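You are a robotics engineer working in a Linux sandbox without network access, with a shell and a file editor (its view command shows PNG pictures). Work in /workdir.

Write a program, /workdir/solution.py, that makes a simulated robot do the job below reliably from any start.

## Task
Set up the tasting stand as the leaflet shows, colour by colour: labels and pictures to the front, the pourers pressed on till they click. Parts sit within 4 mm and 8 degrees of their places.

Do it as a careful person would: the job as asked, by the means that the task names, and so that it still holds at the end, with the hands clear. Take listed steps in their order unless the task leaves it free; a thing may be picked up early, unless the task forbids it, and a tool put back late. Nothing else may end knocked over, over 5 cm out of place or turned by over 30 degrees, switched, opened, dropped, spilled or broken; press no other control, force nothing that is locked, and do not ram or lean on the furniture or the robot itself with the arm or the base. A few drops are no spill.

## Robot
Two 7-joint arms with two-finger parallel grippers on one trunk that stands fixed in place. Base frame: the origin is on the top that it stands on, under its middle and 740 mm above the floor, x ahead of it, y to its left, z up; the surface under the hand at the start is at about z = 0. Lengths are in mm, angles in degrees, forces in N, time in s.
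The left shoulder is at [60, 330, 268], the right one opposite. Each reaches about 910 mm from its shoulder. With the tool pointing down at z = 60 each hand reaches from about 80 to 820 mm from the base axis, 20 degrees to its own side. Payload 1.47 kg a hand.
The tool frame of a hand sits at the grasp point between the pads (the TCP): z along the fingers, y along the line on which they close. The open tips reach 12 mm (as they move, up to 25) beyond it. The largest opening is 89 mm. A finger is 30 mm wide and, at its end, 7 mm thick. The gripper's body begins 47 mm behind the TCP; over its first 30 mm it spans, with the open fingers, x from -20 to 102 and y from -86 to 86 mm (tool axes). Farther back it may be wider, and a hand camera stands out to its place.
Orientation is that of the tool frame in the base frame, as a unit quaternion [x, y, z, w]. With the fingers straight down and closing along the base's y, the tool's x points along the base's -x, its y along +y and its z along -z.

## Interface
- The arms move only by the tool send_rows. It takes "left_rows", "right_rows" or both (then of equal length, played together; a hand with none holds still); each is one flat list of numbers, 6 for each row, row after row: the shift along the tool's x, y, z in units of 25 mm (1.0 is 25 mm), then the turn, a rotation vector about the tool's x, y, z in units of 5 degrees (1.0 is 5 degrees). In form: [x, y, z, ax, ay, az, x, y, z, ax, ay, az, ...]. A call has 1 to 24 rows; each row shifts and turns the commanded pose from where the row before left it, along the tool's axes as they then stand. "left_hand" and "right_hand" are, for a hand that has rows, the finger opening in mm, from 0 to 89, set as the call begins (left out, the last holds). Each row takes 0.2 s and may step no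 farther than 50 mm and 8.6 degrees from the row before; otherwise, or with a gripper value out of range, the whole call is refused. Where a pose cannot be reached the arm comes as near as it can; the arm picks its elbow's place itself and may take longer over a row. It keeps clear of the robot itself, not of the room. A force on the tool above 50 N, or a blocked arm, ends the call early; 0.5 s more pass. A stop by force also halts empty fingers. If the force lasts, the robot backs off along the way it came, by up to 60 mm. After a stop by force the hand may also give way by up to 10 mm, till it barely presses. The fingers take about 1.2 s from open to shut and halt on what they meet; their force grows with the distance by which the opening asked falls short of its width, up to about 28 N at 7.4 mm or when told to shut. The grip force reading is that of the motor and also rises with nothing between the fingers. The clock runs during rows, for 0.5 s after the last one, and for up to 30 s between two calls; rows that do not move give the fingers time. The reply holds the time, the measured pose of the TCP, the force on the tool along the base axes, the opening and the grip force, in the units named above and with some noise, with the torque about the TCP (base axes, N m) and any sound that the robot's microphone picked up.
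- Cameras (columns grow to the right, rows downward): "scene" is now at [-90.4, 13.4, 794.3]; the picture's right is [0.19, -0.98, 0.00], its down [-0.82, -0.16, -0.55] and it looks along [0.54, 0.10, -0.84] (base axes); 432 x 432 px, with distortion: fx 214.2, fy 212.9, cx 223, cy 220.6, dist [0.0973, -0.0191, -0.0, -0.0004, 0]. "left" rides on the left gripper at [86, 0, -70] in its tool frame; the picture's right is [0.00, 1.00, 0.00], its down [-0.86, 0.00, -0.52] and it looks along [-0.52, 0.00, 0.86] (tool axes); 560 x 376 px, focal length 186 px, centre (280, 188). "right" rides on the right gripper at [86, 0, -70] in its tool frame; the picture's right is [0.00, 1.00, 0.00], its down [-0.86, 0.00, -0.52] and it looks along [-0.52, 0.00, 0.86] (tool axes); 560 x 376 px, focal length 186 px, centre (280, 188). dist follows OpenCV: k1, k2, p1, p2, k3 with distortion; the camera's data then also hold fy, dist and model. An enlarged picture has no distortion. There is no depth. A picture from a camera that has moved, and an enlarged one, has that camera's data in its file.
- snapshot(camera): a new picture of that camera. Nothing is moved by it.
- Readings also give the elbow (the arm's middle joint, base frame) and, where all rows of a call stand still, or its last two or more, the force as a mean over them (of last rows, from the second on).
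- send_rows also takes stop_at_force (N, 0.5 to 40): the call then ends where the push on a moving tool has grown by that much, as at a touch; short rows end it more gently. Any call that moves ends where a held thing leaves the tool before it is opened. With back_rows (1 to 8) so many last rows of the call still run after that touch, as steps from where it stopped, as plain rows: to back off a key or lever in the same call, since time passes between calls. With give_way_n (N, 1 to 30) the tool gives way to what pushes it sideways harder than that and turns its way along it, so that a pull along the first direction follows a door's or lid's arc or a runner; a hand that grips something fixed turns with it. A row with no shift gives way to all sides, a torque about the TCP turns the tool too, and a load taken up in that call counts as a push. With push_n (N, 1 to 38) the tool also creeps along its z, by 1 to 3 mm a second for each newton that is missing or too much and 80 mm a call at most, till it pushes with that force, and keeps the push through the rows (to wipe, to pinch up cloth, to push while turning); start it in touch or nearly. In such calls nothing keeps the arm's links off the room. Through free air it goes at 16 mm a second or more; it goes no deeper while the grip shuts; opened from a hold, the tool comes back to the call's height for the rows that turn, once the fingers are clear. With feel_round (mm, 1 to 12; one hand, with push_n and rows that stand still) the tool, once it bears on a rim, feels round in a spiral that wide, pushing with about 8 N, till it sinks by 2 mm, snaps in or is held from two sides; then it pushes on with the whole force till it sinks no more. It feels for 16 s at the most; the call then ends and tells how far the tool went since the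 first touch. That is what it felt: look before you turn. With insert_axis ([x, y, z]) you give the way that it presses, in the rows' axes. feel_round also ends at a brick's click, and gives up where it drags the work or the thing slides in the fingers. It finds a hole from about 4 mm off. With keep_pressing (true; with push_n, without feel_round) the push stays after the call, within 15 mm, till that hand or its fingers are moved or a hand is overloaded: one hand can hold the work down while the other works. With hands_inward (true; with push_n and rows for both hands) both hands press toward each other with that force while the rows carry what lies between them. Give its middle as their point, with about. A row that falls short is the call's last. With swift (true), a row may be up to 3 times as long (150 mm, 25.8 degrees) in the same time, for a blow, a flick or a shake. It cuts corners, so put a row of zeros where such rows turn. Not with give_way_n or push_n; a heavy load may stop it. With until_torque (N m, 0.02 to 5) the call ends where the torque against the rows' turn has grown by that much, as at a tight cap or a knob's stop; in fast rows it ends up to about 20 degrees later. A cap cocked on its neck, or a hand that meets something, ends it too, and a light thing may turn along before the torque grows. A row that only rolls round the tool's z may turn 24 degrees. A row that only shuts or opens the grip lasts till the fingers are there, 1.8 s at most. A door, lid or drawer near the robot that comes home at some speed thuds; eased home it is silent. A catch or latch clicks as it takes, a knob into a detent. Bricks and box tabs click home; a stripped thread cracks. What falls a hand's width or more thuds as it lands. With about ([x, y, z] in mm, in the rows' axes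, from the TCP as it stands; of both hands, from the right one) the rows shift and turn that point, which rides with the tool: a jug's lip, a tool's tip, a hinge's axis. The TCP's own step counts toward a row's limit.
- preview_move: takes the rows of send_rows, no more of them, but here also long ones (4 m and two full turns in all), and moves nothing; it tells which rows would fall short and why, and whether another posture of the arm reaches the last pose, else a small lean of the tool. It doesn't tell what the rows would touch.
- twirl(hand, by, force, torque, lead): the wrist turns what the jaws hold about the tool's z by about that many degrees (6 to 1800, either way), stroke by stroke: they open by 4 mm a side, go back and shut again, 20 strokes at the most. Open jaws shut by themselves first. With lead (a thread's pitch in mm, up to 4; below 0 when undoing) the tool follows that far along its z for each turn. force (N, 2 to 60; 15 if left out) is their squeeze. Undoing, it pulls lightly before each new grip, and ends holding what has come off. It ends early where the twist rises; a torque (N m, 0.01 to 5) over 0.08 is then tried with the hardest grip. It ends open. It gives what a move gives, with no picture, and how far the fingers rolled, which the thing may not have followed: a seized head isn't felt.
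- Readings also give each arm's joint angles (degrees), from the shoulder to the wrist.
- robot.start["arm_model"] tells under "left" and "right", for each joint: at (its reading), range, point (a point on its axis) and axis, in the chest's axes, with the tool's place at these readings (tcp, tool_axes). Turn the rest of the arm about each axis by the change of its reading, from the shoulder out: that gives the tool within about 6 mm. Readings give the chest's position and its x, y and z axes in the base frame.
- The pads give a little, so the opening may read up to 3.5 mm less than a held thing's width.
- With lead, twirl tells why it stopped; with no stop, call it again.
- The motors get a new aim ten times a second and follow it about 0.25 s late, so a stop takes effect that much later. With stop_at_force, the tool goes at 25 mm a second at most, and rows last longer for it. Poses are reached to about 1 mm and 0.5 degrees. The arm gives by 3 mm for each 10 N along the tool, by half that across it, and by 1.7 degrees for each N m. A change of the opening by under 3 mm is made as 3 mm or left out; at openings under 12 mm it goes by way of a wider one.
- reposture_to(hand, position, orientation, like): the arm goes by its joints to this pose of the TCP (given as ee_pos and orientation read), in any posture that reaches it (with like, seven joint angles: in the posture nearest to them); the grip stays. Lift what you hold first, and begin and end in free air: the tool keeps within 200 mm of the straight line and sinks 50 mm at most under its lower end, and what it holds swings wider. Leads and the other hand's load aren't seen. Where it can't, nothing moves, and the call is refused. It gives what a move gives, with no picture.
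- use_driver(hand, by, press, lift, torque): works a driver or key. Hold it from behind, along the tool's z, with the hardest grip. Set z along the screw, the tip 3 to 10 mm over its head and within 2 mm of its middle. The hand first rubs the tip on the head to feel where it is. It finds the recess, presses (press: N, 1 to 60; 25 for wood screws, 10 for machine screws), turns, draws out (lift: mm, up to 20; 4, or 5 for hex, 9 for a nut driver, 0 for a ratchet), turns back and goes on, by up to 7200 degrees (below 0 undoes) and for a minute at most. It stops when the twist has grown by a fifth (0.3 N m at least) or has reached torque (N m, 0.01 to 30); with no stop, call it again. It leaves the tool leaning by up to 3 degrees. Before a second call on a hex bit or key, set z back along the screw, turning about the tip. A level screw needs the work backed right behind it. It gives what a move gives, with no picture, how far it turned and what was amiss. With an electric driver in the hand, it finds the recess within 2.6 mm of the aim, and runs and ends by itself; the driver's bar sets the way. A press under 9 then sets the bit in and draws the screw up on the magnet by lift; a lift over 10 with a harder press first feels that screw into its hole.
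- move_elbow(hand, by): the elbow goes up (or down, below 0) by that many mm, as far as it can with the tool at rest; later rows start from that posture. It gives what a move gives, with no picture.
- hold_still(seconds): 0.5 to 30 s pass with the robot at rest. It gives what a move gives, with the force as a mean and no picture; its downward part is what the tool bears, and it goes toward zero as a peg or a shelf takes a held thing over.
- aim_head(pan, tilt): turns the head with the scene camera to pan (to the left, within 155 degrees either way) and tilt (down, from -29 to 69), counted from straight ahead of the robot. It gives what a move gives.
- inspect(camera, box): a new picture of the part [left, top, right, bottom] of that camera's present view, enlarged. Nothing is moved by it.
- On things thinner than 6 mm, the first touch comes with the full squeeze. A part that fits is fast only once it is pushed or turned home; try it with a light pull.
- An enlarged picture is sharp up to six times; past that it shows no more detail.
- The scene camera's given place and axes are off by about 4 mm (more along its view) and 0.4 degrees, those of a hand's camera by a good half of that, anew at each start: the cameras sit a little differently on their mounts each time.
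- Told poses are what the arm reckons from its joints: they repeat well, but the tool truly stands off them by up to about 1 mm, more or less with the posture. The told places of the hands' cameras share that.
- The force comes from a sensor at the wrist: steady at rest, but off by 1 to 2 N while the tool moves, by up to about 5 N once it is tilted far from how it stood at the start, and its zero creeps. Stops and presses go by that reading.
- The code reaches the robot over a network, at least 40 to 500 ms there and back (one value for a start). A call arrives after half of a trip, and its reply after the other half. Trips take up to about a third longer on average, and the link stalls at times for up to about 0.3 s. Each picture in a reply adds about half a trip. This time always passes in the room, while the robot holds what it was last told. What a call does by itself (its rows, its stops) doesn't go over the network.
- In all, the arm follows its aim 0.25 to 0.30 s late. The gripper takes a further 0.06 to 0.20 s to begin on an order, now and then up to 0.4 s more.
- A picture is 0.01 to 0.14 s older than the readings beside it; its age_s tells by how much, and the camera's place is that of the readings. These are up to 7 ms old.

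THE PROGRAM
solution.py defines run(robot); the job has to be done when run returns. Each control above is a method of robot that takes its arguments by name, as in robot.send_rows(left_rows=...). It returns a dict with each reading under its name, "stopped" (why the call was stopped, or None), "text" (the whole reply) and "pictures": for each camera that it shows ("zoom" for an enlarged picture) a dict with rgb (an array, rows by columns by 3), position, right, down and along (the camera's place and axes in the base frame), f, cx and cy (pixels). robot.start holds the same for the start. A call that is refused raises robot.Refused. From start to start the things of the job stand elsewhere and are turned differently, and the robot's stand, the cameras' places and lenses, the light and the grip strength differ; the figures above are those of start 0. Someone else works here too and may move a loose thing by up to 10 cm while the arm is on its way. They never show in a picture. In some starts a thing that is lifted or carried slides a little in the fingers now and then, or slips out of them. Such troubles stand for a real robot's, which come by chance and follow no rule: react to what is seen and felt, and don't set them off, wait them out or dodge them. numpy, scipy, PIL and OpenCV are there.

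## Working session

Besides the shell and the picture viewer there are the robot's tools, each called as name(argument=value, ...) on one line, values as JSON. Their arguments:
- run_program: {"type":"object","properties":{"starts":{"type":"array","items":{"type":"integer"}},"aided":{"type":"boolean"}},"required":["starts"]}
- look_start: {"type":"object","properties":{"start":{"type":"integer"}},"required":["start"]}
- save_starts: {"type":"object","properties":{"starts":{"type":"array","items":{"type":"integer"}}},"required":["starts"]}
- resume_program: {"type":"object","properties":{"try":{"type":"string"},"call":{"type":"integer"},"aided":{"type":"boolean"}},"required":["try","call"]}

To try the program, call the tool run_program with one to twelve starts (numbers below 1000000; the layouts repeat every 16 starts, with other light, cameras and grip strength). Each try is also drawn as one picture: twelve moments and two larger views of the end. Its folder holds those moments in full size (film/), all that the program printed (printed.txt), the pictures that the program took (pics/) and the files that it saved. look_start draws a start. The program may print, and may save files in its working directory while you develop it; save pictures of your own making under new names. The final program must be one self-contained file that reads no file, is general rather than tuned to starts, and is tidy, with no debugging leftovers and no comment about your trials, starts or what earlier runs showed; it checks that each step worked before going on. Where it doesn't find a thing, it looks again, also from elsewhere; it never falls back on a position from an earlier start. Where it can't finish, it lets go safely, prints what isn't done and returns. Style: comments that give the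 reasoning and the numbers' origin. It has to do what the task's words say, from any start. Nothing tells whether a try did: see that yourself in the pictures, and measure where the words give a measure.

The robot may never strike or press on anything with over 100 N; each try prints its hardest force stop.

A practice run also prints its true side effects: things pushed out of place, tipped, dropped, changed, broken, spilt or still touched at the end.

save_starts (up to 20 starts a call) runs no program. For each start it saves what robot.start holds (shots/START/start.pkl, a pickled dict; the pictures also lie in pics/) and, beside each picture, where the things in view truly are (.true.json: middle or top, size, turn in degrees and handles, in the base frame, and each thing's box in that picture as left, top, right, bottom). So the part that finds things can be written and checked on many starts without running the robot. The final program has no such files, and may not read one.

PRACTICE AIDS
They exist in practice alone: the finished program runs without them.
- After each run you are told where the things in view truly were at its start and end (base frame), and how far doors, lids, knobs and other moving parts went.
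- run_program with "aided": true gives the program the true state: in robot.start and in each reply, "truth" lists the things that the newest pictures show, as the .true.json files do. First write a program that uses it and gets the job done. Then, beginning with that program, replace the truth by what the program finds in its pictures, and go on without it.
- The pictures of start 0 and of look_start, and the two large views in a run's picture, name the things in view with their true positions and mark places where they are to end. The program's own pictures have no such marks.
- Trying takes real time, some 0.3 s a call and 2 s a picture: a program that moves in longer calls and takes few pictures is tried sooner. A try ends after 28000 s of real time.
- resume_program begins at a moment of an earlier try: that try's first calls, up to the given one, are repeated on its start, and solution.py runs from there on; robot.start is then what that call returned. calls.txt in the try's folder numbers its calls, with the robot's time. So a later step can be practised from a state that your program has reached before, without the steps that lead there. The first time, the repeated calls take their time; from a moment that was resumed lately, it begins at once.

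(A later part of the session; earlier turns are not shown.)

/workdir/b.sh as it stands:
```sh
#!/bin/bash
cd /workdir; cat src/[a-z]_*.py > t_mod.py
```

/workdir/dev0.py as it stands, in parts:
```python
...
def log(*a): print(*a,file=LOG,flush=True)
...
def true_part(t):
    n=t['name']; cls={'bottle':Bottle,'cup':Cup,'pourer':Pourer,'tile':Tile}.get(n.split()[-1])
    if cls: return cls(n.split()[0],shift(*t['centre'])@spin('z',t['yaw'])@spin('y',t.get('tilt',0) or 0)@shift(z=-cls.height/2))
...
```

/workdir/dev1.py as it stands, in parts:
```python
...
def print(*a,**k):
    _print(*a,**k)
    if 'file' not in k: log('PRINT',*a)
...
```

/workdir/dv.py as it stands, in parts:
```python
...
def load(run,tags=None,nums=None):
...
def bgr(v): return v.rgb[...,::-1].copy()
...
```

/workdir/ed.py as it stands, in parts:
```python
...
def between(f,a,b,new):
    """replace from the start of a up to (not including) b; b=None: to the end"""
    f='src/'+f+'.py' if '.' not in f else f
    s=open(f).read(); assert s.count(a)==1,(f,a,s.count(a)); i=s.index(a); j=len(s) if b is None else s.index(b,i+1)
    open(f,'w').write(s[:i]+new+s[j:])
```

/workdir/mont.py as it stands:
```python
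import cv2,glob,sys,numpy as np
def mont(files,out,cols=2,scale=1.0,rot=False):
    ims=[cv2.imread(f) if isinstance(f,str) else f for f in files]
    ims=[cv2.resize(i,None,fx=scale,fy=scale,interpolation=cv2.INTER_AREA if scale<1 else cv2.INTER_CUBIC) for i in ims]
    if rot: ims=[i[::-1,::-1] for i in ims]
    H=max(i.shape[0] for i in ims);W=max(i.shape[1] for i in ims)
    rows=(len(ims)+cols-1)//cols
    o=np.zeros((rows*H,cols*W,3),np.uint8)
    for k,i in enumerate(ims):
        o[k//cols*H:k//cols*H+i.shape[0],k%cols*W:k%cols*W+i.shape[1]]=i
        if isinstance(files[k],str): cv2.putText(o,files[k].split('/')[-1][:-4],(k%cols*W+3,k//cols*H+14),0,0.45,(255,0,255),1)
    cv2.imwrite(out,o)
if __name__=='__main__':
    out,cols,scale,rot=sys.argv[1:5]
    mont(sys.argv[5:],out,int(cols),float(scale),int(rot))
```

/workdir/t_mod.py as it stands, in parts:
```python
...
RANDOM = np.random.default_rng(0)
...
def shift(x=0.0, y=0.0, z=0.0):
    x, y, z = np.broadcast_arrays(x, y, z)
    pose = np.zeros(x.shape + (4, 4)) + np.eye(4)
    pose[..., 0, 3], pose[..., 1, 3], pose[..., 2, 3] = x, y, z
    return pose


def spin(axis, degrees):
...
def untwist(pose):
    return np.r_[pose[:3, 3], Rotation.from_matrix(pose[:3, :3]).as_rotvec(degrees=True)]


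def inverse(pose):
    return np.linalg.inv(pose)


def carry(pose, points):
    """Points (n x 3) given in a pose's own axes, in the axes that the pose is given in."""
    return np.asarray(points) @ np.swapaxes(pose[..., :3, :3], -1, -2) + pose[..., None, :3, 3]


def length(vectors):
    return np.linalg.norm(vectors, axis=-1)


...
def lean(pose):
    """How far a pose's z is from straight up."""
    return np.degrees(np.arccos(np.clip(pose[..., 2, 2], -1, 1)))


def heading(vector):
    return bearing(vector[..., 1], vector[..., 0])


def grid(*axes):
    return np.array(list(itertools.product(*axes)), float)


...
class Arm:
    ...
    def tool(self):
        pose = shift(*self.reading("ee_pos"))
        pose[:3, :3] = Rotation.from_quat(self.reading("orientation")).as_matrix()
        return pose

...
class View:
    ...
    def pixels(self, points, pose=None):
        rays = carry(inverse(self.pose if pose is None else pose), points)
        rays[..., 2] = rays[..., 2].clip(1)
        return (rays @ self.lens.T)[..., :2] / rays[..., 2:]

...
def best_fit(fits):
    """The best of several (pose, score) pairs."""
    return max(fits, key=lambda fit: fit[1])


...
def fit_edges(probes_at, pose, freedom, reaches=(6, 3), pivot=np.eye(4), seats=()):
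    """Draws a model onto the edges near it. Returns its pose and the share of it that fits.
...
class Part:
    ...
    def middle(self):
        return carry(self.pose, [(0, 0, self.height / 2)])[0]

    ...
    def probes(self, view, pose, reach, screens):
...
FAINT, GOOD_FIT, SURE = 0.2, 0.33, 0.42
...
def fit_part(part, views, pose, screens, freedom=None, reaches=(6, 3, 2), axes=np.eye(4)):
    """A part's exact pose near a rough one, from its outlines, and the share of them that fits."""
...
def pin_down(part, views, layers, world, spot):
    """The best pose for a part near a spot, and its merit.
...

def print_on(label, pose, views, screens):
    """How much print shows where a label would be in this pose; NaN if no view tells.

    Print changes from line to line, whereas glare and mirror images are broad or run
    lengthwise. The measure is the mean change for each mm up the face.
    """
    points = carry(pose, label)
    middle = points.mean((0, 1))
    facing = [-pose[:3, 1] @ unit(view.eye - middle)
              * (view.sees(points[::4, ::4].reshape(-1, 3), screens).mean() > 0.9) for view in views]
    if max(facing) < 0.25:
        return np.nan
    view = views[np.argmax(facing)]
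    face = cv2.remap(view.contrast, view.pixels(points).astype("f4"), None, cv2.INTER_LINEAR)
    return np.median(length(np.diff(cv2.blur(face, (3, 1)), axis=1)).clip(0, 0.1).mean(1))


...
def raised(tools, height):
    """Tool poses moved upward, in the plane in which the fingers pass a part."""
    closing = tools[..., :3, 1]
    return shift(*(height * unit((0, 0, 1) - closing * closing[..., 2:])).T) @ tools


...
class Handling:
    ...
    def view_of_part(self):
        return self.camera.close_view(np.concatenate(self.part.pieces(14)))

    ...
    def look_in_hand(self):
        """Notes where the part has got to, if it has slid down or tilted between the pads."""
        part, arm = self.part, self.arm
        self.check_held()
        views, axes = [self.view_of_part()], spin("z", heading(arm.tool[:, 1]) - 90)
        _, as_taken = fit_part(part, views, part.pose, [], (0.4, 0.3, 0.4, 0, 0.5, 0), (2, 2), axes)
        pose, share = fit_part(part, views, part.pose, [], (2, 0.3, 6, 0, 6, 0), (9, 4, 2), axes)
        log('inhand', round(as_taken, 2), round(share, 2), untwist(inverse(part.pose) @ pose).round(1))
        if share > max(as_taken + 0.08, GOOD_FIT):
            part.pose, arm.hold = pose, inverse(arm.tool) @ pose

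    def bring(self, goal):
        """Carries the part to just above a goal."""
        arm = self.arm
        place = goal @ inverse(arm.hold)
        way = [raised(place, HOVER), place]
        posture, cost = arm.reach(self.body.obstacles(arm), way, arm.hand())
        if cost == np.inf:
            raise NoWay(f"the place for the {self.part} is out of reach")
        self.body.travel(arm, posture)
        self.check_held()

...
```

```bash
cd /workdir; export OMP_NUM_THREADS=1; grep -h "^inhand" runs/02[1-6]*/log.txt | awk '{print $2, $3, $3-$2}' | sort -k3 -n | tail -25 | tr '\n' ';'; echo; for k in bottle pourer cup tile; do echo $k; grep -h -A1 "look_in_hand.* $k" runs/02[1-6]*/log.txt | grep ^inhand | awk '{print $2}' | sort -n | awk '{a[NR]=$1} END{print NR, a[1],a[int(NR*0.05)+1],a[int(NR*0.25)],a[int(NR/2)],a[NR]}'; done; grep -h -B1 "held err" runs/02[1-6]*/log.txt | paste - - - | awk '$3-$2>0.08' | cut -c1-150
```

```text
0.41 0.6 0.19;0.41 0.61 0.2;0.34 0.55 0.21;0.51 0.72 0.21;0.58 0.8 0.22;0.25 0.48 0.23;0.43 0.66 0.23;0.61 0.84 0.23;0.64 0.87 0.23;0.65 0.88 0.23;0.3 0.54 0.24;0.49 0.73 0.24;0.39 0.64 0.25;0.47 0.74 0.27;0.49 0.76 0.27;0.58 0.85 0.27;0.47 0.75 0.28;0.46 0.75 0.29;0.4 0.7 0.3;0.47 0.77 0.3;0.61 0.91 0.3;0.32 0.63 0.31;0.57 0.93 0.36;0.2 0.63 0.43;0.4 0.9 0.5;
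bottle
110 0.31 0.38 0.49 0.55 0.8
pourer
263 0.32 0.38 0.47 0.62 0.88
cup
63 0.2 0.32 0.58 0.63 0.89
tile
63 0.21 0.45 0.66 0.8 0.94
inhand 0.64 0.78 [ 1.   1.2 -1.7  1.2 -1.2 -0. ]	  held err [ 0.6  0.5 -1.7] tilt 1/0 yaw -26/-111	--
inhand 0.62 0.75 [ 1.6  0.3 -0.2  0.5 -2.   0. ]	  held err [ 0.  -0.5 -0.5] tilt 2/1 yaw 139/29	--
inhand 0.54 0.65 [ 1.5 -0.4  0.8 -0.3 -1.  -0. ]	  held err [-0.2  0.9 -0. ] tilt 1/1 yaw 64/-24	--
inhand 0.66 0.84 [-0.7  0.   0.9  0.   0.5  0. ]	  held err [-0.4 -0.2  0.5] tilt 0/0 yaw -70/-70	--
inhand 0.64 0.87 [ 0.   0.1  1.9  0.  -0.2 -0. ]	  held err [ 0.1 -0.7  1.4] tilt 0/0 yaw -70/-70	--
inhand 0.57 0.74 [ 0.5 -0.2  1.2 -0.  -1.4  0. ]	  held err [-0.3  0.9  0.2] tilt 1/1 yaw 124/-71	--
inhand 0.32 0.63 [-2.1 -0.   0.3 -0.   2.7  0. ]	  held err [ 0.2  0.7 -0. ] tilt 88/88 yaw 87/170	--
inhand 0.69 0.78 [ 0.2 -0.   1.1  0.   0.1  0. ]	  held err [0.2 0.5 0.8] tilt 0/0 yaw -10/-10	--
inhand 0.47 0.55 [-2.7  0.1 -0.1 -0.   1.5  0. ]	  held err [-0.3  0.5  0.7] tilt 91/91 yaw -50/30	--
inhand 0.56 0.68 [-1.1 -0.4 -1.7 -0.4  1.6  0. ]	  held err [-0.5  1.2 -1.4] tilt 1/0 yaw -86/-157	--
inhand 0.64 0.76 [-1.4 -0.  -1.2  0.   2.5  0. ]	  held err [-0.2 -0.7 -0.5] tilt 2/0 yaw 64/-11	--
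inhand 0.49 0.62 [-0.1 -3.4 -1.8 -2.2  0.  -0. ]	  held err [-0.   0.4  1.2] tilt 2/0 yaw -104/-104	--
inhand 0.72 0.8 [ 1.2  0.  -0.6  0.  -1.9 -0. ]	  held err [ 0.6 -0.  -0. ] tilt 0/0 yaw 136/49	--
inhand 0.67 0.77 [-0.8 -3.3 -0.5 -3.9  1.1 -0. ]	  held err [-1.1  1.7  0.3] tilt 3/0 yaw -119/147	--
inhand 0.4 0.7 [ 1.5  0.   0.7 -0.  -1.7  0. ]	  held err [ 0.3  0.5 -1.2] tilt 83/86 yaw 120/92	--
inhand 0.88 0.97 [-0.1 -0.1  0.5 -0.1  0.2 -0. ]	  held err [-0.2 -0.3  0.6] tilt 0/0 yaw -77/-151	--
inhand 0.79 0.88 [-0.6 -0.   0.6 -0.   0.5 -0. ]	  held err [0.1 0.8 0.9] tilt 0/0 yaw 103/103	--
inhand 0.61 0.84 [ 0.5 -0.  -3.1  0.  -0.5 -0. ]	  held err [-0.6  0.7  0.5] tilt 0/1 yaw 103/103	--
inhand 0.58 0.85 [ 1.7  0.1 -5.4 -0.  -1.2 -0. ]	  held err [-0.2  0.3  0.2] tilt 1/6 yaw 103/103	--
inhand 0.75 0.85 [-1.2 -0.1 -0.7  0.   1.3 -0. ]	  held err [-0.4 -0.1  1.1] tilt 1/2 yaw 103/103	--
inhand 0.46 0.58 [-0.7  0.1 -3.  -0.   0.5 -0. ]	  held err [ 0.7 -0.4  0.5] tilt 0/0 yaw -66/-66	--
inhand 0.65 0.76 [-1.8 -0.9 -1.4 -1.2  2.1  0. ]	  held err [-0.3 -0.3 -0.5] tilt 2/0 yaw 55/-32	--
inhand 0.56 0.73 [-0.5 -0.9 -1.7 -1.4  0.8 -0. ]	  held err [ 0.1  0.2 -0.7] tilt 1/1 yaw -110/142	--
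inhand 0.6 0.7 [ 1.   0.3  0.5  0.3 -1.   0. ]	  held err [ 0.3 -0.1  0.7] tilt 0/0 yaw -155/12	--
inhand 0.67 0.76 [-0.5  0.1 -0.2 -0.   1.3  0. ]	  held err [-0.2  0.4  0.8] tilt 1/1 yaw 55/-98	--
inhand 0.52 0.61 [-3.3  0.3 -0.   0.   1.3  0. ]	  held err [ 0.6 -0.1 -0.3] tilt 1/1 yaw -0/-178	--
inhand 0.57 0.67 [ 0.7  1.2  2.3  2.1 -1.2 -0. ]	  held err [-0.6  0.9 -1.1] tilt 0/2 yaw 81/-3	--
inhand 0.54 0.65 [ 0.  -0.1  2.4 -0.1  0.1  0. ]	  held err [-1.2  0.4 -1.5] tilt 1/2 yaw 81/-3	--
inhand 0.59 0.67 [ 1.3  2.2 -1.7  2.6 -1.5 -0. ]	  held err [ 1.   1.7 -3.7] tilt 2/3 yaw -0/-84	--
inhand 0.49 0.65 [-1.7 -1.1  3.3 -1.2  2.2 -0. ]	  held err [-1.5  1.  -1.9] tilt 1/2 yaw -69/-147	--
inhand 0.56 0.74 [-0.5 -0.4  1.7 -0.7  1.3 -0. ]	  held err [-1.7 -1.1 -1.3] tilt 1/2 yaw 1/-76	--
inhand 0.39 0.49 [-1.   0.   4.4 -0.   1.   0. ]	  held err [ 0.  -1.7 26. ] tilt 1/0 yaw -39/-85	--
inhand 0.55 0.67 [ 0.1  1.7  2.4  2.7  0.  -0. ]	  held err [-0.8 -0.1 -0.9] tilt 1/2 yaw 51/-39	--
inhand 0.58 0.73 [-0.   1.8  1.4  3.3  0.  -0. ]	  held err [-1.4  0.7 -1.1] tilt 3/4 yaw 52/-38	--
inhand 0.58 0.69 [-0.1  1.8  0.4  3.5  0.   0. ]	  held err [-1.3  2.2 -3.2] tilt 3/5 yaw 19/-71	--
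inhand 0.34 0.48 [-0.2 -0.9  5.6 -1.2  0.3  0. ]	  held err [  0.3  -1.2 -13.9] tilt 1/1 yaw -114/172	--
inhand 0.48 0.56 [ 0.5  1.8  2.5  4.4 -1.2 -0. ]	  held err [  0.3  -0.7 -11.4] tilt 5/1 yaw -114/172	--
inhand 0.47 0.74 [ 2.   0.6  5.   0.7 -2.7 -0. ]	  held err [-0.3  0.  -0.1] tilt 1/1 yaw 126/67	--
inhand 0.45 0.63 [ 0.8  0.1  3.7  0.3 -1.3 -0. ]	  held err [-1.7  1.2 -2. ] tilt 0/3 yaw 126/68	--
inhand 0.66 0.76 [ 1.5  0.4  0.   0.7 -2.8 -0. ]	  held err [ 1.9  0.8 -2.6] tilt 3/5 yaw -3/-61	--
inhand 0.61 0.76 [-2.2  0.6 -0.3  1.2  4.4 -0. ]	  held err [ 5.4 -3.  37.6] tilt 2/0 yaw -24/-82	--
inhand 0.62 0.72 [-0.3  1.1  2.9  2.6  0.7 -0. ]	  held err [ 5.6 -2.2 39.1] tilt 0/1 yaw 36/-82	--
inhand 0.7 0.78 [-0.5  0.5  0.4  2.1  2.1 -0. ]	  held err [-1.1  0.9 -1.4] tilt 2/2 yaw 6/-93	--
inhand 0.61 0.71 [ 1.  -1.   1.8 -0.8 -0.8 -0. ]	  held err [-0.7  0.2 -0.7] tilt 1/4 yaw 6/-93	--
inhand 0.58 0.8 [-1.3  1.3  0.1  3.2  3.2 -0. ]	  held err [-0.5 -0.7  0.2] tilt 2/3 yaw 6/-93	--
inhand 0.49 0.73 [-1.8  1.9  5.6  2.1  2.1 -0. ]	  held err [-0.3  0.2 -4.5] tilt 0/1 yaw 6/-93	--
inhand 0.68 0.79 [ 1.1 -1.1  2.3 -1.3 -1.3 -0. ]	  held err [-0.4 -0.5 -2.2] tilt 1/1 yaw 5/-94	--
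inhand 0.63 0.72 [ 0.9  0.2  3.   0.6 -2.3 -0. ]	  held err [ 5.7 -2.5 37.7] tilt 0/1 yaw 126/-82	--
inhand 0.54 0.63 [ 0.6 -1.1  0.9 -1.8 -1.1  0. ]	  held err [ 0.1 -0.8 -1.9] tilt 0/1 yaw -69/-155	--
inhand 0.5 0.65 [ 0.7  0.1  1.  -0.   0.8 -0. ]	  held err [-0.9  0.5  0.2] tilt 0/1 yaw 163/158	--
inhand 0.68 0.77 [-1.5  0.3 -0.7  0.7  2.5 -0. ]	  held err [ 0.2 -0.1 -0.2] tilt 2/0 yaw 118/59	--
inhand 0.6 0.7 [-1.3 -0.5 -0.8 -0.7  2.5 -0. ]	  held err [ 0.   0.2 -0.4] tilt 2/1 yaw 89/23	--
inhand 0.2 0.63 [-2.1  1.2  5.6  2.1  3.6  0. ]	  held err [-0.2 -0.5  0.9] tilt 3/1 yaw 134/1	--
inhand 0.72 0.82 [ 0.   0.3  0.2  0.1 -0.  -0. ]	  held err [-0.2 -0.1 -0.1] tilt 0/1 yaw -152/-69	--
inhand 0.34 0.55 [-0.2  0.1  1.6 -0.1 -0.1  0. ]	  held err [-0.8  1.   1.6] tilt 0/2 yaw 133/53	--
inhand 0.74 0.86 [ 0.4 -0.1 -2.5 -0.  -0.3  0. ]	  held err [-0.7 -0.5  0.9] tilt 0/0 yaw 163/163	--
inhand 0.41 0.61 [ 0.5 -0.  -3.7  0.  -0.3 -0. ]	  held err [-0.4 -0.   0.6] tilt 0/0 yaw -122/-123	--
inhand 0.57 0.66 [ 1.  -0.2 -0.2 -0.  -1.5 -0. ]	  held err [-0.6 -0.5 -0.4] tilt 1/2 yaw 60/-120	--
inhand 0.47 0.77 [-0.   1.3  2.4  1.8 -0.  -0. ]	  held err [-0.5  0.9 -0.6] tilt 1/0 yaw -2/-55	--
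inhand 0.61 0.91 [-0.   3.  -3.2  7.2  0.  -0. ]	  held err [ 0.3  0.2 -2.9] tilt 7/1 yaw -0/0	--
inhand 0.25 0.48 [-1.1  0.3 -7.9  0.4  1.6 -0. ]	  held err [-0.8 -0.3  1.4] tilt 1/2 yaw 163/-59	--
inhand 0.39 0.64 [-0.7 -1.2  0.1  0.  -0.   0.3]	  held err [-2.6  0.9 -1.1] tilt 84/84 yaw -86/8	--
inhand 0.52 0.64 [ 1.7 -0.  -0.7  0.  -2.1  0. ]	  held err [ 1.  -0.3  0.4] tilt 2/1 yaw -32/105	--
inhand 0.57 0.93 [ 1.2 -0.  -2.5 -0.  -1.2 -0. ]	  held err [-1.1 -0.4  2.1] tilt 1/3 yaw -122/-122	--
inhand 0.6 0.69 [-1.9 -0.  -1.7 -0.   2.8  0. ]	  held err [-0.2  0.6 -0. ] tilt 2/1 yaw -122/-122	--
inhand 0.46 0.56 [-2.6  0.1 -0.1  0.   1.  -0. ]	  held err [-1.1 -0.2 -0.4] tilt 1/1 yaw -0/2	--
inhand 0.45 0.6 [-3.1  0.  -0.3  0.   0.9 -0. ]	  held err [-0.5 -0.4 -1.1] tilt 0/1 yaw -0/88	--
inhand 0.53 0.63 [-3.5 -0.1  0.1  0.   1.4 -0. ]	  held err [-0.2  0.1  0.2] tilt 1/1 yaw 0/-178	--
inhand 0.49 0.6 [-1.8 -0.  -0.3  0.   0.2 -0. ]	  held err [-0.6 -0.1 -1. ] tilt 0/0 yaw 30/-150	--
inhand 0.53 0.66 [-1.  -0.2  0.2 -0.  -0.3 -0. ]	  held err [-1.   1.1 -0.6] tilt 0/0 yaw -63/-63	--
inhand 0.7 0.79 [ 0.2  0.8  0.3  1.1 -0.3 -0. ]	  held err [-0.  -0.8 -0.9] tilt 1/0 yaw 132/74	--
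inhand 0.51 0.72 [-0.1 -0.2 -3.6 -0.  -0.2  0. ]	  held err [ 0.6 -0.1 -0.5] tilt 0/0 yaw 103/103	--
inhand 0.41 0.6 [-5.8 -0.   0.7 -0.   4.2  0. ]	  held err [-0.1 -0.4  1.4] tilt 94/94 yaw -117/-30	--
inhand 0.56 0.65 [ 3.3  0.1 -1.4 -0.  -1.9 -0. ]	  held err [ 1.9 -0.7 -0.4] tilt 2/4 yaw 150/60	--
inhand 0.43 0.66 [ 5.2 -0.  -0.9 -0.  -3.6  0. ]	  held err [ 0.1 -0.7  1. ] tilt 3/3 yaw 102/103	--
inhand 0.3 0.54 [ 0.6  0.4  1.7  0.7 -1.3  0. ]	  held err [-0.6  1.9 -0.2] tilt 1/3 yaw 133/111	--
inhand 0.39 0.58 [-0.1 -0.1 -3.6  0.   0.1  0. ]	  held err [-0.6  0.1 -0.4] tilt 0/0 yaw -78/-78	--
inhand 0.49 0.76 [ 1.   0.3  2.   0.2 -0.7  0. ]	  held err [ 0.9 -0.1  3.3] tilt 1/0 yaw 12/176	--
inhand 0.4 0.9 [-2.5 -0.   0.8  0.   2.9 -0. ]	  held err [-1.1 -0.2  0.7] tilt 88/86 yaw 34/-65	--
```

```bash
cd /workdir; export OMP_NUM_THREADS=1; cat > /tmp/e.py <<'E'
import sys; sys.path.insert(0,'/workdir'); from ed import *
sub('e_find','def print_on(','''def find_in_hand(part, view, tool):
    """A held part's pose, if it has slid down or tilted between the pads; else None."""
    axes = spin("z", heading(tool[:, 1]) - 90)
    _, as_taken = fit_part(part, [view], part.pose, [], (0.4, 0.3, 0.4, 0, 0.5, 0), (2, 2), axes)
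    fits = [(None, max(as_taken + 0.08, GOOD_FIT))]
    for slid, tilt in grid(np.arange(0, min(0.6 * part.height, 41), 8), (0, -16, 16)):
        guess = raised(tool, -slid) @ spin("y", tilt) @ inverse(tool) @ part.pose
        pose, share = fit_part(part, [view], guess, [], (2, 0.3, 6, 0, 6, 0), (7, 4, 2), axes)
        # The greater the slip, the better it has to fit to be believed.
        fits.append((pose, share - 0.002 * (slid + abs(tilt))))
    log('inhand', round(as_taken, 2), round(best_fit(fits[1:])[1], 2), untwist(inverse(part.pose) @ best_fit(fits[1:])[0]).round(1))
    return best_fit(fits)[0]


def print_on(''')
between('i_hand','        views, axes = [self.view_of_part()]','    def bring(','''        pose = find_in_hand(part, self.view_of_part(), arm.tool)
        if pose is not None:
            part.pose, arm.hold = pose, inverse(arm.tool) @ pose

''')
E
python /tmp/e.py; ./b.sh; cat > bh.py <<'E'
# benchmark of find_in_hand
import sys,re; from dv import *
R={}
for run in sys.argv[1:]:
    for v in load(run,['look_in_hand']):
        col,kind=v.tag.split()[1:3]; tool=v.arm.tool
        c=[t for t in v.truth.values() if t['name'].startswith(col) and t['name'].endswith(kind)]
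        if not c: continue
        t=min(c,key=lambda t:length(tool[:3,3]-t['centre']))
        if t['tilt']>1.2 or length(tool[:3,3]-t['centre'])>70: continue
        if kind=='pourer':
            t=[t for t in c if length(tool[:3,3]-t['centre'])<40]
            if not t or t[-1]['tilt']>1.2: continue
            t=t[-1]
        p=true_part({**t,'tilt':0}); T=p.pose; mid=p.middle
        for d,a in((0,0),(12,0),(22,0),(4,12),(12,-20)):
            p.pose=tool@spin('y',a)@inverse(raised(tool,-d))@T
            t0=time.process_time(); q=find_in_hand(p,v,tool); q=p.pose if q is None else q
            e=length(carry(q,[(0,0,p.height/2)])[0]-mid),lean(q)
            R.setdefault((kind,d,a),[]).append((*e,time.process_time()-t0))
            if (e[0]>3 or e[1]>5) and not d: print('  ',run,v.number,kind,np.round(e,1))
for k in sorted(R):
    e=np.array(R[k]); print(k,len(e),'bad',((e[:,0]>3)|(e[:,1]>5)).sum(),'median',np.median(e,0).round(2))
E
(python bh.py 021_start4 021_start7 021_start12 022_start6 022_start11 025_start2 > /tmp/o1 2>&1 &  python bh.py 025_start14 025_start9 026_start0 026_start13 026_start1 026_start3 > /tmp/o2 2>&1; wait); cat /tmp/o1 /tmp/o2
```

```text
   021_start4 159 cup [3.7 4.9]
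   021_start12 127 cup [6.  6.7]
   025_start2 88 tile [3.  6.9]
('bottle', 0, 0) 35 bad 0 median [0.   0.   0.43]
('bottle', 4, 12) 35 bad 11 median [2.43 0.96 0.39]
('bottle', 12, -20) 35 bad 10 median [1.56 0.99 0.39]
('bottle', 12, 0) 35 bad 3 median [1.   0.38 0.4 ]
('bottle', 22, 0) 35 bad 8 median [1.2  0.44 0.37]
('cup', 0, 0) 21 bad 2 median [0.   0.   0.14]
('cup', 4, 12) 21 bad 13 median [3.65 3.34 0.13]
('cup', 12, -20) 21 bad 11 median [1.84 4.88 0.13]
('cup', 12, 0) 21 bad 3 median [0.99 0.83 0.13]
('cup', 22, 0) 21 bad 6 median [1.04 2.19 0.12]
('pourer', 0, 0) 24 bad 0 median [0.   0.   0.19]
('pourer', 4, 12) 24 bad 8 median [1.35 3.34 0.17]
('pourer', 12, -20) 24 bad 6 median [1.54 3.28 0.17]
('pourer', 12, 0) 24 bad 0 median [0.89 1.44 0.18]
('pourer', 22, 0) 24 bad 0 median [0.98 1.39 0.16]
('tile', 0, 0) 24 bad 1 median [0.   0.   0.07]
('tile', 4, 12) 24 bad 7 median [1.14 2.78 0.07]
('tile', 12, -20) 24 bad 8 median [0.93 3.09 0.06]
('tile', 12, 0) 24 bad 5 median [0.88 0.43 0.06]
('tile', 22, 0) 24 bad 4 median [0.87 0.53 0.06]
   025_start9 24 cup [3.1 4.5]
   026_start1 139 tile [ 8.6 17.3]
   026_start3 117 pourer [3.6 1.1]
   026_start3 153 cup [4.  4.8]
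('bottle', 0, 0) 44 bad 0 median [0.   0.   0.44]
('bottle', 4, 12) 44 bad 13 median [1.93 1.16 0.4 ]
('bottle', 12, -20) 44 bad 7 median [1.42 0.92 0.4 ]
('bottle', 12, 0) 44 bad 5 median [0.96 0.61 0.4 ]
('bottle', 22, 0) 44 bad 10 median [1.11 0.59 0.36]
('cup', 0, 0) 23 bad 2 median [0.   0.   0.14]
('cup', 4, 12) 23 bad 11 median [2.89 3.08 0.13]
('cup', 12, -20) 23 bad 6 median [0.99 3.37 0.13]
('cup', 12, 0) 23 bad 3 median [0.66 0.59 0.13]
('cup', 22, 0) 23 bad 3 median [0.67 0.63 0.12]
('pourer', 0, 0) 25 bad 1 median [0.   0.   0.19]
('pourer', 4, 12) 25 bad 5 median [0.66 2.24 0.17]
('pourer', 12, -20) 25 bad 3 median [0.88 2.56 0.17]
('pourer', 12, 0) 25 bad 3 median [0.95 1.33 0.17]
('pourer', 22, 0) 25 bad 2 median [0.84 1.15 0.16]
('tile', 0, 0) 24 bad 1 median [0.   0.   0.07]
('tile', 4, 12) 24 bad 7 median [1.15 2.39 0.07]
('tile', 12, -20) 24 bad 5 median [0.62 2.6  0.06]
('tile', 12, 0) 24 bad 3 median [0.93 0.41 0.06]
('tile', 22, 0) 24 bad 5 median [0.98 0.62 0.06]
```

```bash
cd /workdir; export OMP_NUM_THREADS=1; cat > /tmp/e.py <<'E'
import sys; sys.path.insert(0,'/workdir'); from ed import *
between('e_find','def fit_part(','def pin_down(','''def fit_part(part, views, pose, screens, freedom=None, reaches=(6, 3, 2), about=None):
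    """A part's exact pose near a rough one, from its outlines, and the share of them that fits.

    The freedom counts in the frame given by about, or else in the base's axes at its middle.
    """
    if freedom is None:
        freedom = (6, 6, 1, 0, 0, 12) if lean(pose) < 1 else (6, 6, 4, 6, 6, 12)
    if about is None:
        about = shift(*carry(pose, [(0, 0, part.height / 2)])[0])
    return fit_edges(lambda pose, reach: [probe for view in views
                                          for probe in part.probes(view, pose, reach, screens)],
                     pose, freedom, reaches, inverse(pose) @ about)


''')
E
python /tmp/e.py; ./b.sh; cat > bh.py <<'E'
# benchmark of find_in_hand
import sys,re; from dv import *
def variant(tilts,step,free,reaches,pen,tcp=True):
    def f(part,view,tool):
        ax=spin("z", heading(tool[:, 1]) - 90)
        about=shift(*tool[:3,3])@ax
        _, as_taken = fit_part(part, [view], part.pose, [], (0.4, 0.3, 0.4, 0, 0.5, 0), (2, 2), about)
        fits = [(None, max(as_taken + 0.08, GOOD_FIT))]
        for slid, tilt in grid(np.arange(0, min(0.6 * part.height, 41), step), tilts):
            guess = tool @ spin("y", tilt) @ inverse(raised(tool,slid)) @ part.pose
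            pose, share = fit_part(part, [view], guess, [], free, reaches, about if tcp else shift(*carry(guess,[(0,0,part.height/2)])[0])@ax)
            fits.append((pose, share - pen[0] * slid - pen[1]*length(untwist(inverse(part.pose)@pose)[3:])))
        return best_fit(fits)[0]
    return f
VAR={'old':variant((0,),100,(2,.3,6,0,6,0),(9,4,2),(0,0),False),
 'a':variant((0,),6,(2,.3,6,0,6,0),(7,4,2),(.002,0),False),
 'b':variant((0,),6,(1,.3,6,0,6,0),(7,4,2),(.002,0.002)),
 'c':variant((0,-6,6),6,(1,.3,6,0,4,0),(5,3,2),(.002,0.004)),
 'd':variant((0,-6,6),6,(.5,.3,6,0,4,0),(5,3,2),(.002,0.004))}
R={}
for run in sys.argv[2:]:
    for v in load(run,['look_in_hand']):
        col,kind=v.tag.split()[1:3]; tool=v.arm.tool
        c=[t for t in v.truth.values() if t['name'].startswith(col) and t['name'].endswith(kind)]
        if not c: continue
        t=min(c,key=lambda t:length(tool[:3,3]-t['centre']))
        if t['tilt']>1.2 or length(tool[:3,3]-t['centre'])>70: continue
        if kind=='pourer':
            t=[t for t in c if length(tool[:3,3]-t['centre'])<40]
            if not t or t[-1]['tilt']>1.2: continue
            t=t[-1]
        if kind=='bottle' and v.number%2: continue
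        p=true_part({**t,'tilt':0}); T=p.pose; foot=T[:3,3]
        for d,a in((0,0),(21,0),(4,6),(10,-8)):
            p.pose=raised(tool,d)@spin('y',a)@shift(x=RANDOM.normal()*.5)@inverse(tool)@T
            for n,f in VAR.items():
                q=f(p,v,tool); q=p.pose if q is None else q
                R.setdefault((kind,d,a,n),[]).append((length(q[:2,3]-foot[:2]),abs(q[2,3]-foot[2]),lean(q)))
pickle.dump(R,open(sys.argv[1],'wb'))
E
cat > bh2.py <<'E'
import pickle,numpy as np
A,B=[pickle.load(open(f'/tmp/r{i}.pk','rb')) for i in(1,2)]
last=None
for k in sorted(A):
    e=np.array(A[k]+B[k])
    if k[:3]!=last: print('\n',k[:3],len(e),end=' '); last=k[:3]
    print('|',k[3],'bad %d'%((e[:,0]>2.5)|(e[:,1]>3)|(e[:,2]>6)).sum(),'%.1f %.1f %.1f'%tuple(np.minimum(e,6).mean(0)),end=' ')
E
(timeout 570 python bh.py /tmp/r1.pk 021_start4 021_start7 021_start12 022_start6 022_start11 025_start2 > /tmp/o1 2>&1 & timeout 570 python bh.py /tmp/r2.pk 025_start14 025_start9 026_start0 026_start13 026_start1 026_start3 > /tmp/o2 2>&1; wait); cat /tmp/o1 /tmp/o2; python bh2.py
```

```text
 ('bottle', 0, 0) 41 | a bad 0 0.3 0.1 0.0 | b bad 0 0.3 0.1 0.0 | c bad 0 0.3 0.1 0.0 | d bad 0 0.3 0.1 0.0 | old bad 0 0.3 0.1 0.0 
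 ('bottle', 4, 6) 41 | a bad 25 3.7 1.2 2.9 | b bad 22 3.3 1.2 2.7 | c bad 15 2.3 1.1 1.8 | d bad 10 1.8 1.1 1.4 | old bad 24 3.4 1.0 2.4 
 ('bottle', 10, -8) 41 | a bad 29 4.1 2.2 3.3 | b bad 26 3.8 1.9 3.2 | c bad 18 2.6 1.0 1.8 | d bad 18 2.6 1.1 1.9 | old bad 38 5.2 5.1 5.1 
 ('bottle', 21, 0) 41 | a bad 11 1.3 1.5 0.9 | b bad 11 1.2 1.3 0.7 | c bad 12 1.5 1.3 1.0 | d bad 10 1.1 1.3 0.7 | old bad 38 0.7 5.7 0.6 
 ('cup', 0, 0) 44 | a bad 3 0.7 0.3 0.5 | b bad 7 0.9 0.4 0.8 | c bad 8 1.0 0.5 0.9 | d bad 7 1.0 0.5 0.9 | old bad 2 0.6 0.2 0.4 
 ('cup', 4, 6) 44 | a bad 26 2.8 1.9 2.2 | b bad 12 1.7 1.2 1.9 | c bad 13 1.8 1.3 1.9 | d bad 12 1.7 1.3 1.8 | old bad 30 3.0 2.0 2.6 
 ('cup', 10, -8) 44 | a bad 43 5.2 1.5 5.0 | b bad 41 4.6 1.0 5.1 | c bad 20 2.5 0.8 2.6 | d bad 21 2.5 0.7 2.7 | old bad 43 5.4 4.1 5.4 
 ('cup', 21, 0) 44 | a bad 8 1.0 1.1 1.3 | b bad 6 1.1 0.8 1.4 | c bad 10 1.4 0.9 1.6 | d bad 7 1.2 0.8 1.5 | old bad 43 0.7 5.9 1.3 
 ('pourer', 0, 0) 49 | a bad 1 0.8 0.5 0.8 | b bad 2 0.6 0.5 0.7 | c bad 1 0.4 0.4 0.4 | d bad 2 0.4 0.5 0.5 | old bad 1 0.7 0.5 0.8 
 ('pourer', 4, 6) 49 | a bad 14 1.2 1.6 2.3 | b bad 14 1.3 1.7 2.2 | c bad 10 1.1 1.4 1.9 | d bad 13 1.1 1.5 2.2 | old bad 24 1.5 2.3 3.7 
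 ('pourer', 10, -8) 49 | a bad 20 1.9 1.4 4.3 | b bad 17 2.1 1.5 4.0 | c bad 9 1.5 1.1 2.3 | d bad 11 1.5 1.2 2.5 | old bad 41 2.9 4.9 5.3 
 ('pourer', 21, 0) 49 | a bad 3 1.0 0.9 1.3 | b bad 3 0.8 0.9 1.4 | c bad 3 0.8 0.9 1.3 | d bad 5 0.8 1.0 1.6 | old bad 49 0.4 6.0 0.1 
 ('tile', 0, 0) 48 | a bad 1 0.4 0.2 0.3 | b bad 2 0.6 0.3 0.5 | c bad 6 0.9 0.6 0.8 | d bad 4 0.7 0.4 0.6 | old bad 1 0.4 0.2 0.3 
 ('tile', 4, 6) 48 | a bad 45 3.9 3.7 5.5 | b bad 15 1.6 1.6 2.3 | c bad 11 1.5 1.6 1.8 | d bad 13 1.7 1.7 1.9 | old bad 46 4.2 4.5 5.4 
 ('tile', 10, -8) 48 | a bad 48 5.7 5.7 5.9 | b bad 31 3.6 3.7 4.2 | c bad 11 1.7 1.7 2.0 | d bad 11 1.7 1.8 2.0 | old bad 48 5.9 6.0 6.0 
 ('tile', 21, 0) 48 | a bad 5 0.6 1.1 0.6 | b bad 7 0.8 1.2 1.0 | c bad 6 0.9 1.3 1.0 | d bad 8 0.9 1.2 1.1 | old bad 48 0.4 6.0 0.1 
```

```bash
cd /workdir; export OMP_NUM_THREADS=1; python - <<'E'
s=open('bh.py').read()
a=s.index('def variant'); b=s.index('R={}')
s=s[:a]+'''def allfits(part,view,tool):
    about=shift(*tool[:3,3])@spin("z", heading(tool[:, 1]) - 90)
    F=[fit_part(part, [view], part.pose, [], (0.4, 0.3, 0.4, 0, 0.5, 0), (2, 2), about),fit_part(part, [view], part.pose, [], (1, 0.3, 1, 0, 0.5, 0), (3, 2), about)]
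    for slid, tilt in grid(np.arange(0, min(0.6 * part.height, 37), 6), (0,-6,6)):
        guess = tool @ spin("y", tilt) @ inverse(raised(tool,slid)) @ part.pose
        F.append(fit_part(part, [view], guess, [], (.8,.3,6,0,4,0), (5,3,2), about))
    return F
'''+s[b:]
a=s.index('            for n,f in VAR'); b=s.index('pickle.dump')
s=s[:a]+'''            R.setdefault((kind,d,a),[]).append((p.pose,T,tool,allfits(p,v,tool)))
'''+s[b:]
s=s.replace("(10,-8)):","(10,-8),(4,0),(3,-4)):")
open('bh.py','w').write(s)
E
cat > bh2.py <<'E'
from dv import *
A,B=[pickle.load(open(f'/tmp/r{i}.pk','rb')) for i in(1,2)]
def pick(null,margin,pd,pt):
    def f(P,tool,F):
        fits=[(P,max(max(F[0][1],F[null][1])+margin,GOOD_FIT))]
        for q,s in F[2:]:
            ch=untwist(inverse(tool)@q@inverse(P)@tool); fits.append((q,s-pd*length(ch[:3])-pt*length(ch[3:])))
        return best_fit(fits)[0]
    return f
VAR={'a':pick(0,.08,.002,.004),'b':pick(1,.05,.002,.004),'c':pick(1,.03,.002,.008),'d':pick(1,.02,.001,.012),'e':pick(1,.0,.002,.006)}
tot={n:0 for n in VAR}
for k in sorted(A):
    print('\n',k,len(A[k]+B[k]),end=' ')
    for n,f in VAR.items():
        e=[]
        for P,T,tool,F in A[k]+B[k]:
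            q=f(P,tool,F); e.append((length((q-T)[:2,3]),abs((q-T)[2,3]),lean(q)))
        e=np.array(e); bad=((e[:,0]>2.5)|(e[:,1]>3)|(e[:,2]>6)).sum(); tot[n]+=bad*(10 if not k[1] else 1)
        print('|',n,'%2d'%bad,'%.1f %.1f %.1f'%tuple(np.minimum(e,6).mean(0)),end=' ')
print(tot)
E
(timeout 570 python bh.py /tmp/r1.pk 021_start4 021_start7 021_start12 022_start6 022_start11 025_start2 > /tmp/o1 2>&1 & timeout 570 python bh.py /tmp/r2.pk 025_start14 025_start9 026_start0 026_start13 026_start1 026_start3 > /tmp/o2 2>&1; wait); cat /tmp/o1 /tmp/o2; python bh2.py
```

```text
 ('bottle', 0, 0) 41 | a  0 0.4 0.1 0.0 | b  0 0.4 0.1 0.0 | c  2 0.5 0.2 0.1 | d  2 0.5 0.2 0.1 | e  5 0.9 0.4 0.4 
 ('bottle', 3, -4) 41 | a 22 3.2 1.6 2.1 | b 21 3.0 1.7 2.0 | c 20 2.9 1.7 1.9 | d 20 2.9 1.5 1.9 | e 16 2.0 0.8 1.3 
 ('bottle', 4, 0) 41 | a 13 1.3 1.3 0.7 | b 19 1.2 1.8 0.6 | c 15 1.1 1.4 0.6 | d 13 1.1 1.2 0.5 | e 12 1.5 1.0 0.9 
 ('bottle', 4, 6) 41 | a 11 2.0 0.9 1.5 | b 12 2.1 0.9 1.6 | c 18 2.9 1.3 2.5 | d 21 3.4 1.4 2.9 | e 13 2.2 0.8 1.6 
 ('bottle', 10, -8) 41 | a 19 2.8 1.5 2.3 | b 17 2.6 1.2 2.0 | c 19 2.9 1.3 2.3 | d 24 3.6 1.8 3.2 | e 18 2.8 1.2 2.1 
 ('bottle', 21, 0) 41 | a 10 1.3 1.5 0.9 | b  9 1.4 1.2 1.0 | c  7 1.1 1.1 0.7 | d  6 1.0 1.0 0.6 | e  8 1.2 1.1 0.8 
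 ('cup', 0, 0) 44 | a  7 1.0 0.5 0.9 | b  7 1.1 0.4 0.8 | c  7 1.1 0.4 0.8 | d  7 1.0 0.4 0.8 | e  9 1.3 0.6 1.2 
 ('cup', 3, -4) 44 | a 15 1.9 0.8 2.1 | b 16 1.9 0.8 2.2 | c 17 1.9 0.8 2.3 | d 21 2.4 0.8 2.9 | e 16 1.9 0.8 2.2 
 ('cup', 4, 0) 44 | a  9 1.4 0.8 1.4 | b  9 1.4 0.8 1.4 | c  9 1.4 0.8 1.4 | d  8 1.2 0.8 1.2 | e  9 1.4 0.8 1.4 
 ('cup', 4, 6) 44 | a 12 1.6 1.0 1.8 | b 12 1.6 1.1 1.8 | c 12 1.7 1.3 1.9 | d 14 2.0 1.5 2.2 | e 11 1.6 1.1 1.7 
 ('cup', 10, -8) 44 | a 23 2.9 0.7 3.1 | b 23 2.9 0.7 3.1 | c 25 3.1 0.8 3.3 | d 28 3.5 0.9 3.8 | e 25 3.1 0.8 3.3 
 ('cup', 21, 0) 44 | a  8 1.4 0.8 1.6 | b  8 1.4 0.8 1.6 | c  7 1.2 0.8 1.3 | d  7 1.1 0.8 1.3 | e  8 1.3 0.8 1.5 
 ('pourer', 0, 0) 49 | a  2 0.5 0.6 0.7 | b  2 0.5 0.4 0.6 | c  2 0.6 0.5 0.8 | d  2 0.6 0.5 0.8 | e  2 0.8 0.7 1.3 
 ('pourer', 3, -4) 49 | a  4 1.3 0.9 2.6 | b  5 1.3 1.0 2.6 | c  4 1.4 0.9 2.7 | d  3 1.4 0.9 2.7 | e  4 1.3 0.9 2.7 
 ('pourer', 4, 0) 49 | a  5 1.0 1.0 1.3 | b  6 0.9 1.1 1.3 | c  5 0.9 1.0 1.3 | d  4 0.9 1.0 1.3 | e  3 0.9 0.9 1.4 
 ('pourer', 4, 6) 49 | a  8 1.2 1.3 1.7 | b 10 1.3 1.4 1.9 | c 12 1.4 1.5 2.1 | d 14 1.5 1.6 2.5 | e  4 1.1 1.0 1.3 
 ('pourer', 10, -8) 49 | a  6 1.4 1.0 2.2 | b  5 1.4 1.0 2.0 | c 11 1.7 1.1 2.8 | d 22 2.1 1.5 3.7 | e  7 1.5 1.0 2.3 
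 ('pourer', 21, 0) 49 | a  2 0.8 0.8 1.4 | b  2 0.8 0.8 1.4 | c  2 0.8 0.8 1.4 | d  1 0.7 0.8 1.3 | e  2 0.8 0.8 1.4 
 ('tile', 0, 0) 48 | a  3 0.6 0.4 0.5 | b  3 0.6 0.3 0.3 | c  4 0.7 0.4 0.5 | d  3 0.6 0.4 0.4 | e  5 0.8 0.7 0.9 
 ('tile', 3, -4) 48 | a 11 1.6 1.6 2.1 | b 10 1.5 1.5 2.0 | c 13 1.8 1.7 2.3 | d 15 2.0 1.9 2.5 | e 13 1.8 1.8 2.3 
 ('tile', 4, 0) 48 | a  9 0.8 1.2 0.9 | b  7 0.9 1.1 1.1 | c  7 0.9 1.1 1.0 | d  5 0.8 0.9 0.9 | e  7 0.9 1.1 1.1 
 ('tile', 4, 6) 48 | a 11 1.5 1.5 1.8 | b  9 1.3 1.4 1.5 | c 13 1.6 1.6 1.8 | d 14 1.7 1.8 1.9 | e 11 1.5 1.5 1.7 
 ('tile', 10, -8) 48 | a  9 1.5 1.5 1.8 | b  9 1.5 1.5 1.8 | c 21 2.8 2.8 3.1 | d 31 3.9 3.9 4.2 | e 16 2.2 2.3 2.5 
 ('tile', 21, 0) 48 | a  7 0.9 1.2 1.0 | b  7 0.9 1.2 1.0 | c  5 0.7 1.1 0.8 | d  5 0.7 1.0 0.8 | e  6 0.8 1.1 0.9 {'a': np.int64(334), 'b': np.int64(336), 'c': np.int64(392), 'd': np.int64(416), 'e': np.int64(419)}
```

```bash
cd /workdir; export OMP_NUM_THREADS=1; cat > /tmp/t3.py <<'E'
import sys; sys.path.insert(0,'/workdir')
from dv import *
src=open('bh.py').read(); exec(src[src.index('def allfits'):src.index('R={}')])
src=open('bh2.py').read(); exec(src[src.index('def pick'):src.index('tot=')])
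ims=[]
for run in '021_start4 021_start7 021_start12 022_start6 022_start11 025_start2 025_start14 025_start9 026_start0 026_start13 026_start1 026_start3'.split():
    for v in load(run,['look_in_hand']):
        col,kind=v.tag.split()[1:3]; tool=v.arm.tool
        if kind not in('cup','tile'): continue
        c=[t for t in v.truth.values() if t['name'].startswith(col) and t['name'].endswith(kind)]
        if not c or c[0]['tilt']>1.2 or length(tool[:3,3]-c[0]['centre'])>70: continue
        p=true_part({**c[0],'tilt':0}); T=p.pose; F=allfits(p,v,tool); q=VAR['b'](T,tool,F)
        if length((q-T)[:2,3])>2.5:
            im=cv2.resize(bgr(v),None,fx=2,fy=2)
            for P,c in((T,(0,255,0)),(q,(0,0,255))):
                for pr in p.probes(v,P,2,[]):
                    for u in v.pixels(pr.points): cv2.circle(im,(int(u[0]*2+1),int(u[1]*2+1)),1,c,-1)
            u=v.pixels([p.middle])[0]*2; x,y=int(np.clip(u[0]-230,0,660)),int(np.clip(u[1]-200,0,352))
            ims.append(im[y:y+400,x:x+460]); print(run,v.number,round(F[0][1],2),round(F[1][1],2),round(max(f[1] for f in F),2),untwist(inverse(tool)@q@inverse(T)@tool).round(1))
mont(ims[:9],'v/a.png',3,1)
E
python /tmp/t3.py
```

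```text
021_start4 159 0.57 0.57 0.69 [ 2.7 -0.1 -2.1  0.  -4.7 -0. ]
021_start12 127 0.56 0.57 0.68 [-0.9 -0.1  0.6  0.   4.7 -0. ]
021_start12 134 0.7 0.7 0.84 [-1.8  0.   1.6 -0.   3.6  0. ]
022_start6 160 0.76 0.71 0.87 [-0.6  0.   7.  -0.  -5.6 -0. ]
022_start11 114 0.65 0.7 0.87 [-1.9  0.   0.4 -0.  -7.   0. ]
025_start2 88 0.65 0.65 0.92 [-0.7 -0.   4.2  0.  -6.1  0. ]
025_start2 154 0.56 0.58 0.69 [-0.6 -0.1  6.7 -0.  -5.9 -0. ]
025_start2 162 0.64 0.64 0.8 [-0.6  0.1  2.7 -0.  -4.5  0. ]
025_start14 110 0.7 0.71 0.8 [-1.4 -0.   0.8  0.  -3.8 -0. ]
025_start9 24 0.67 0.76 0.93 [-2.9  0.   3.  -0.   4.5  0. ]
026_start3 153 0.58 0.58 0.71 [ 2.4 -0.1 -2.  -0.  -4.8  0. ]
```

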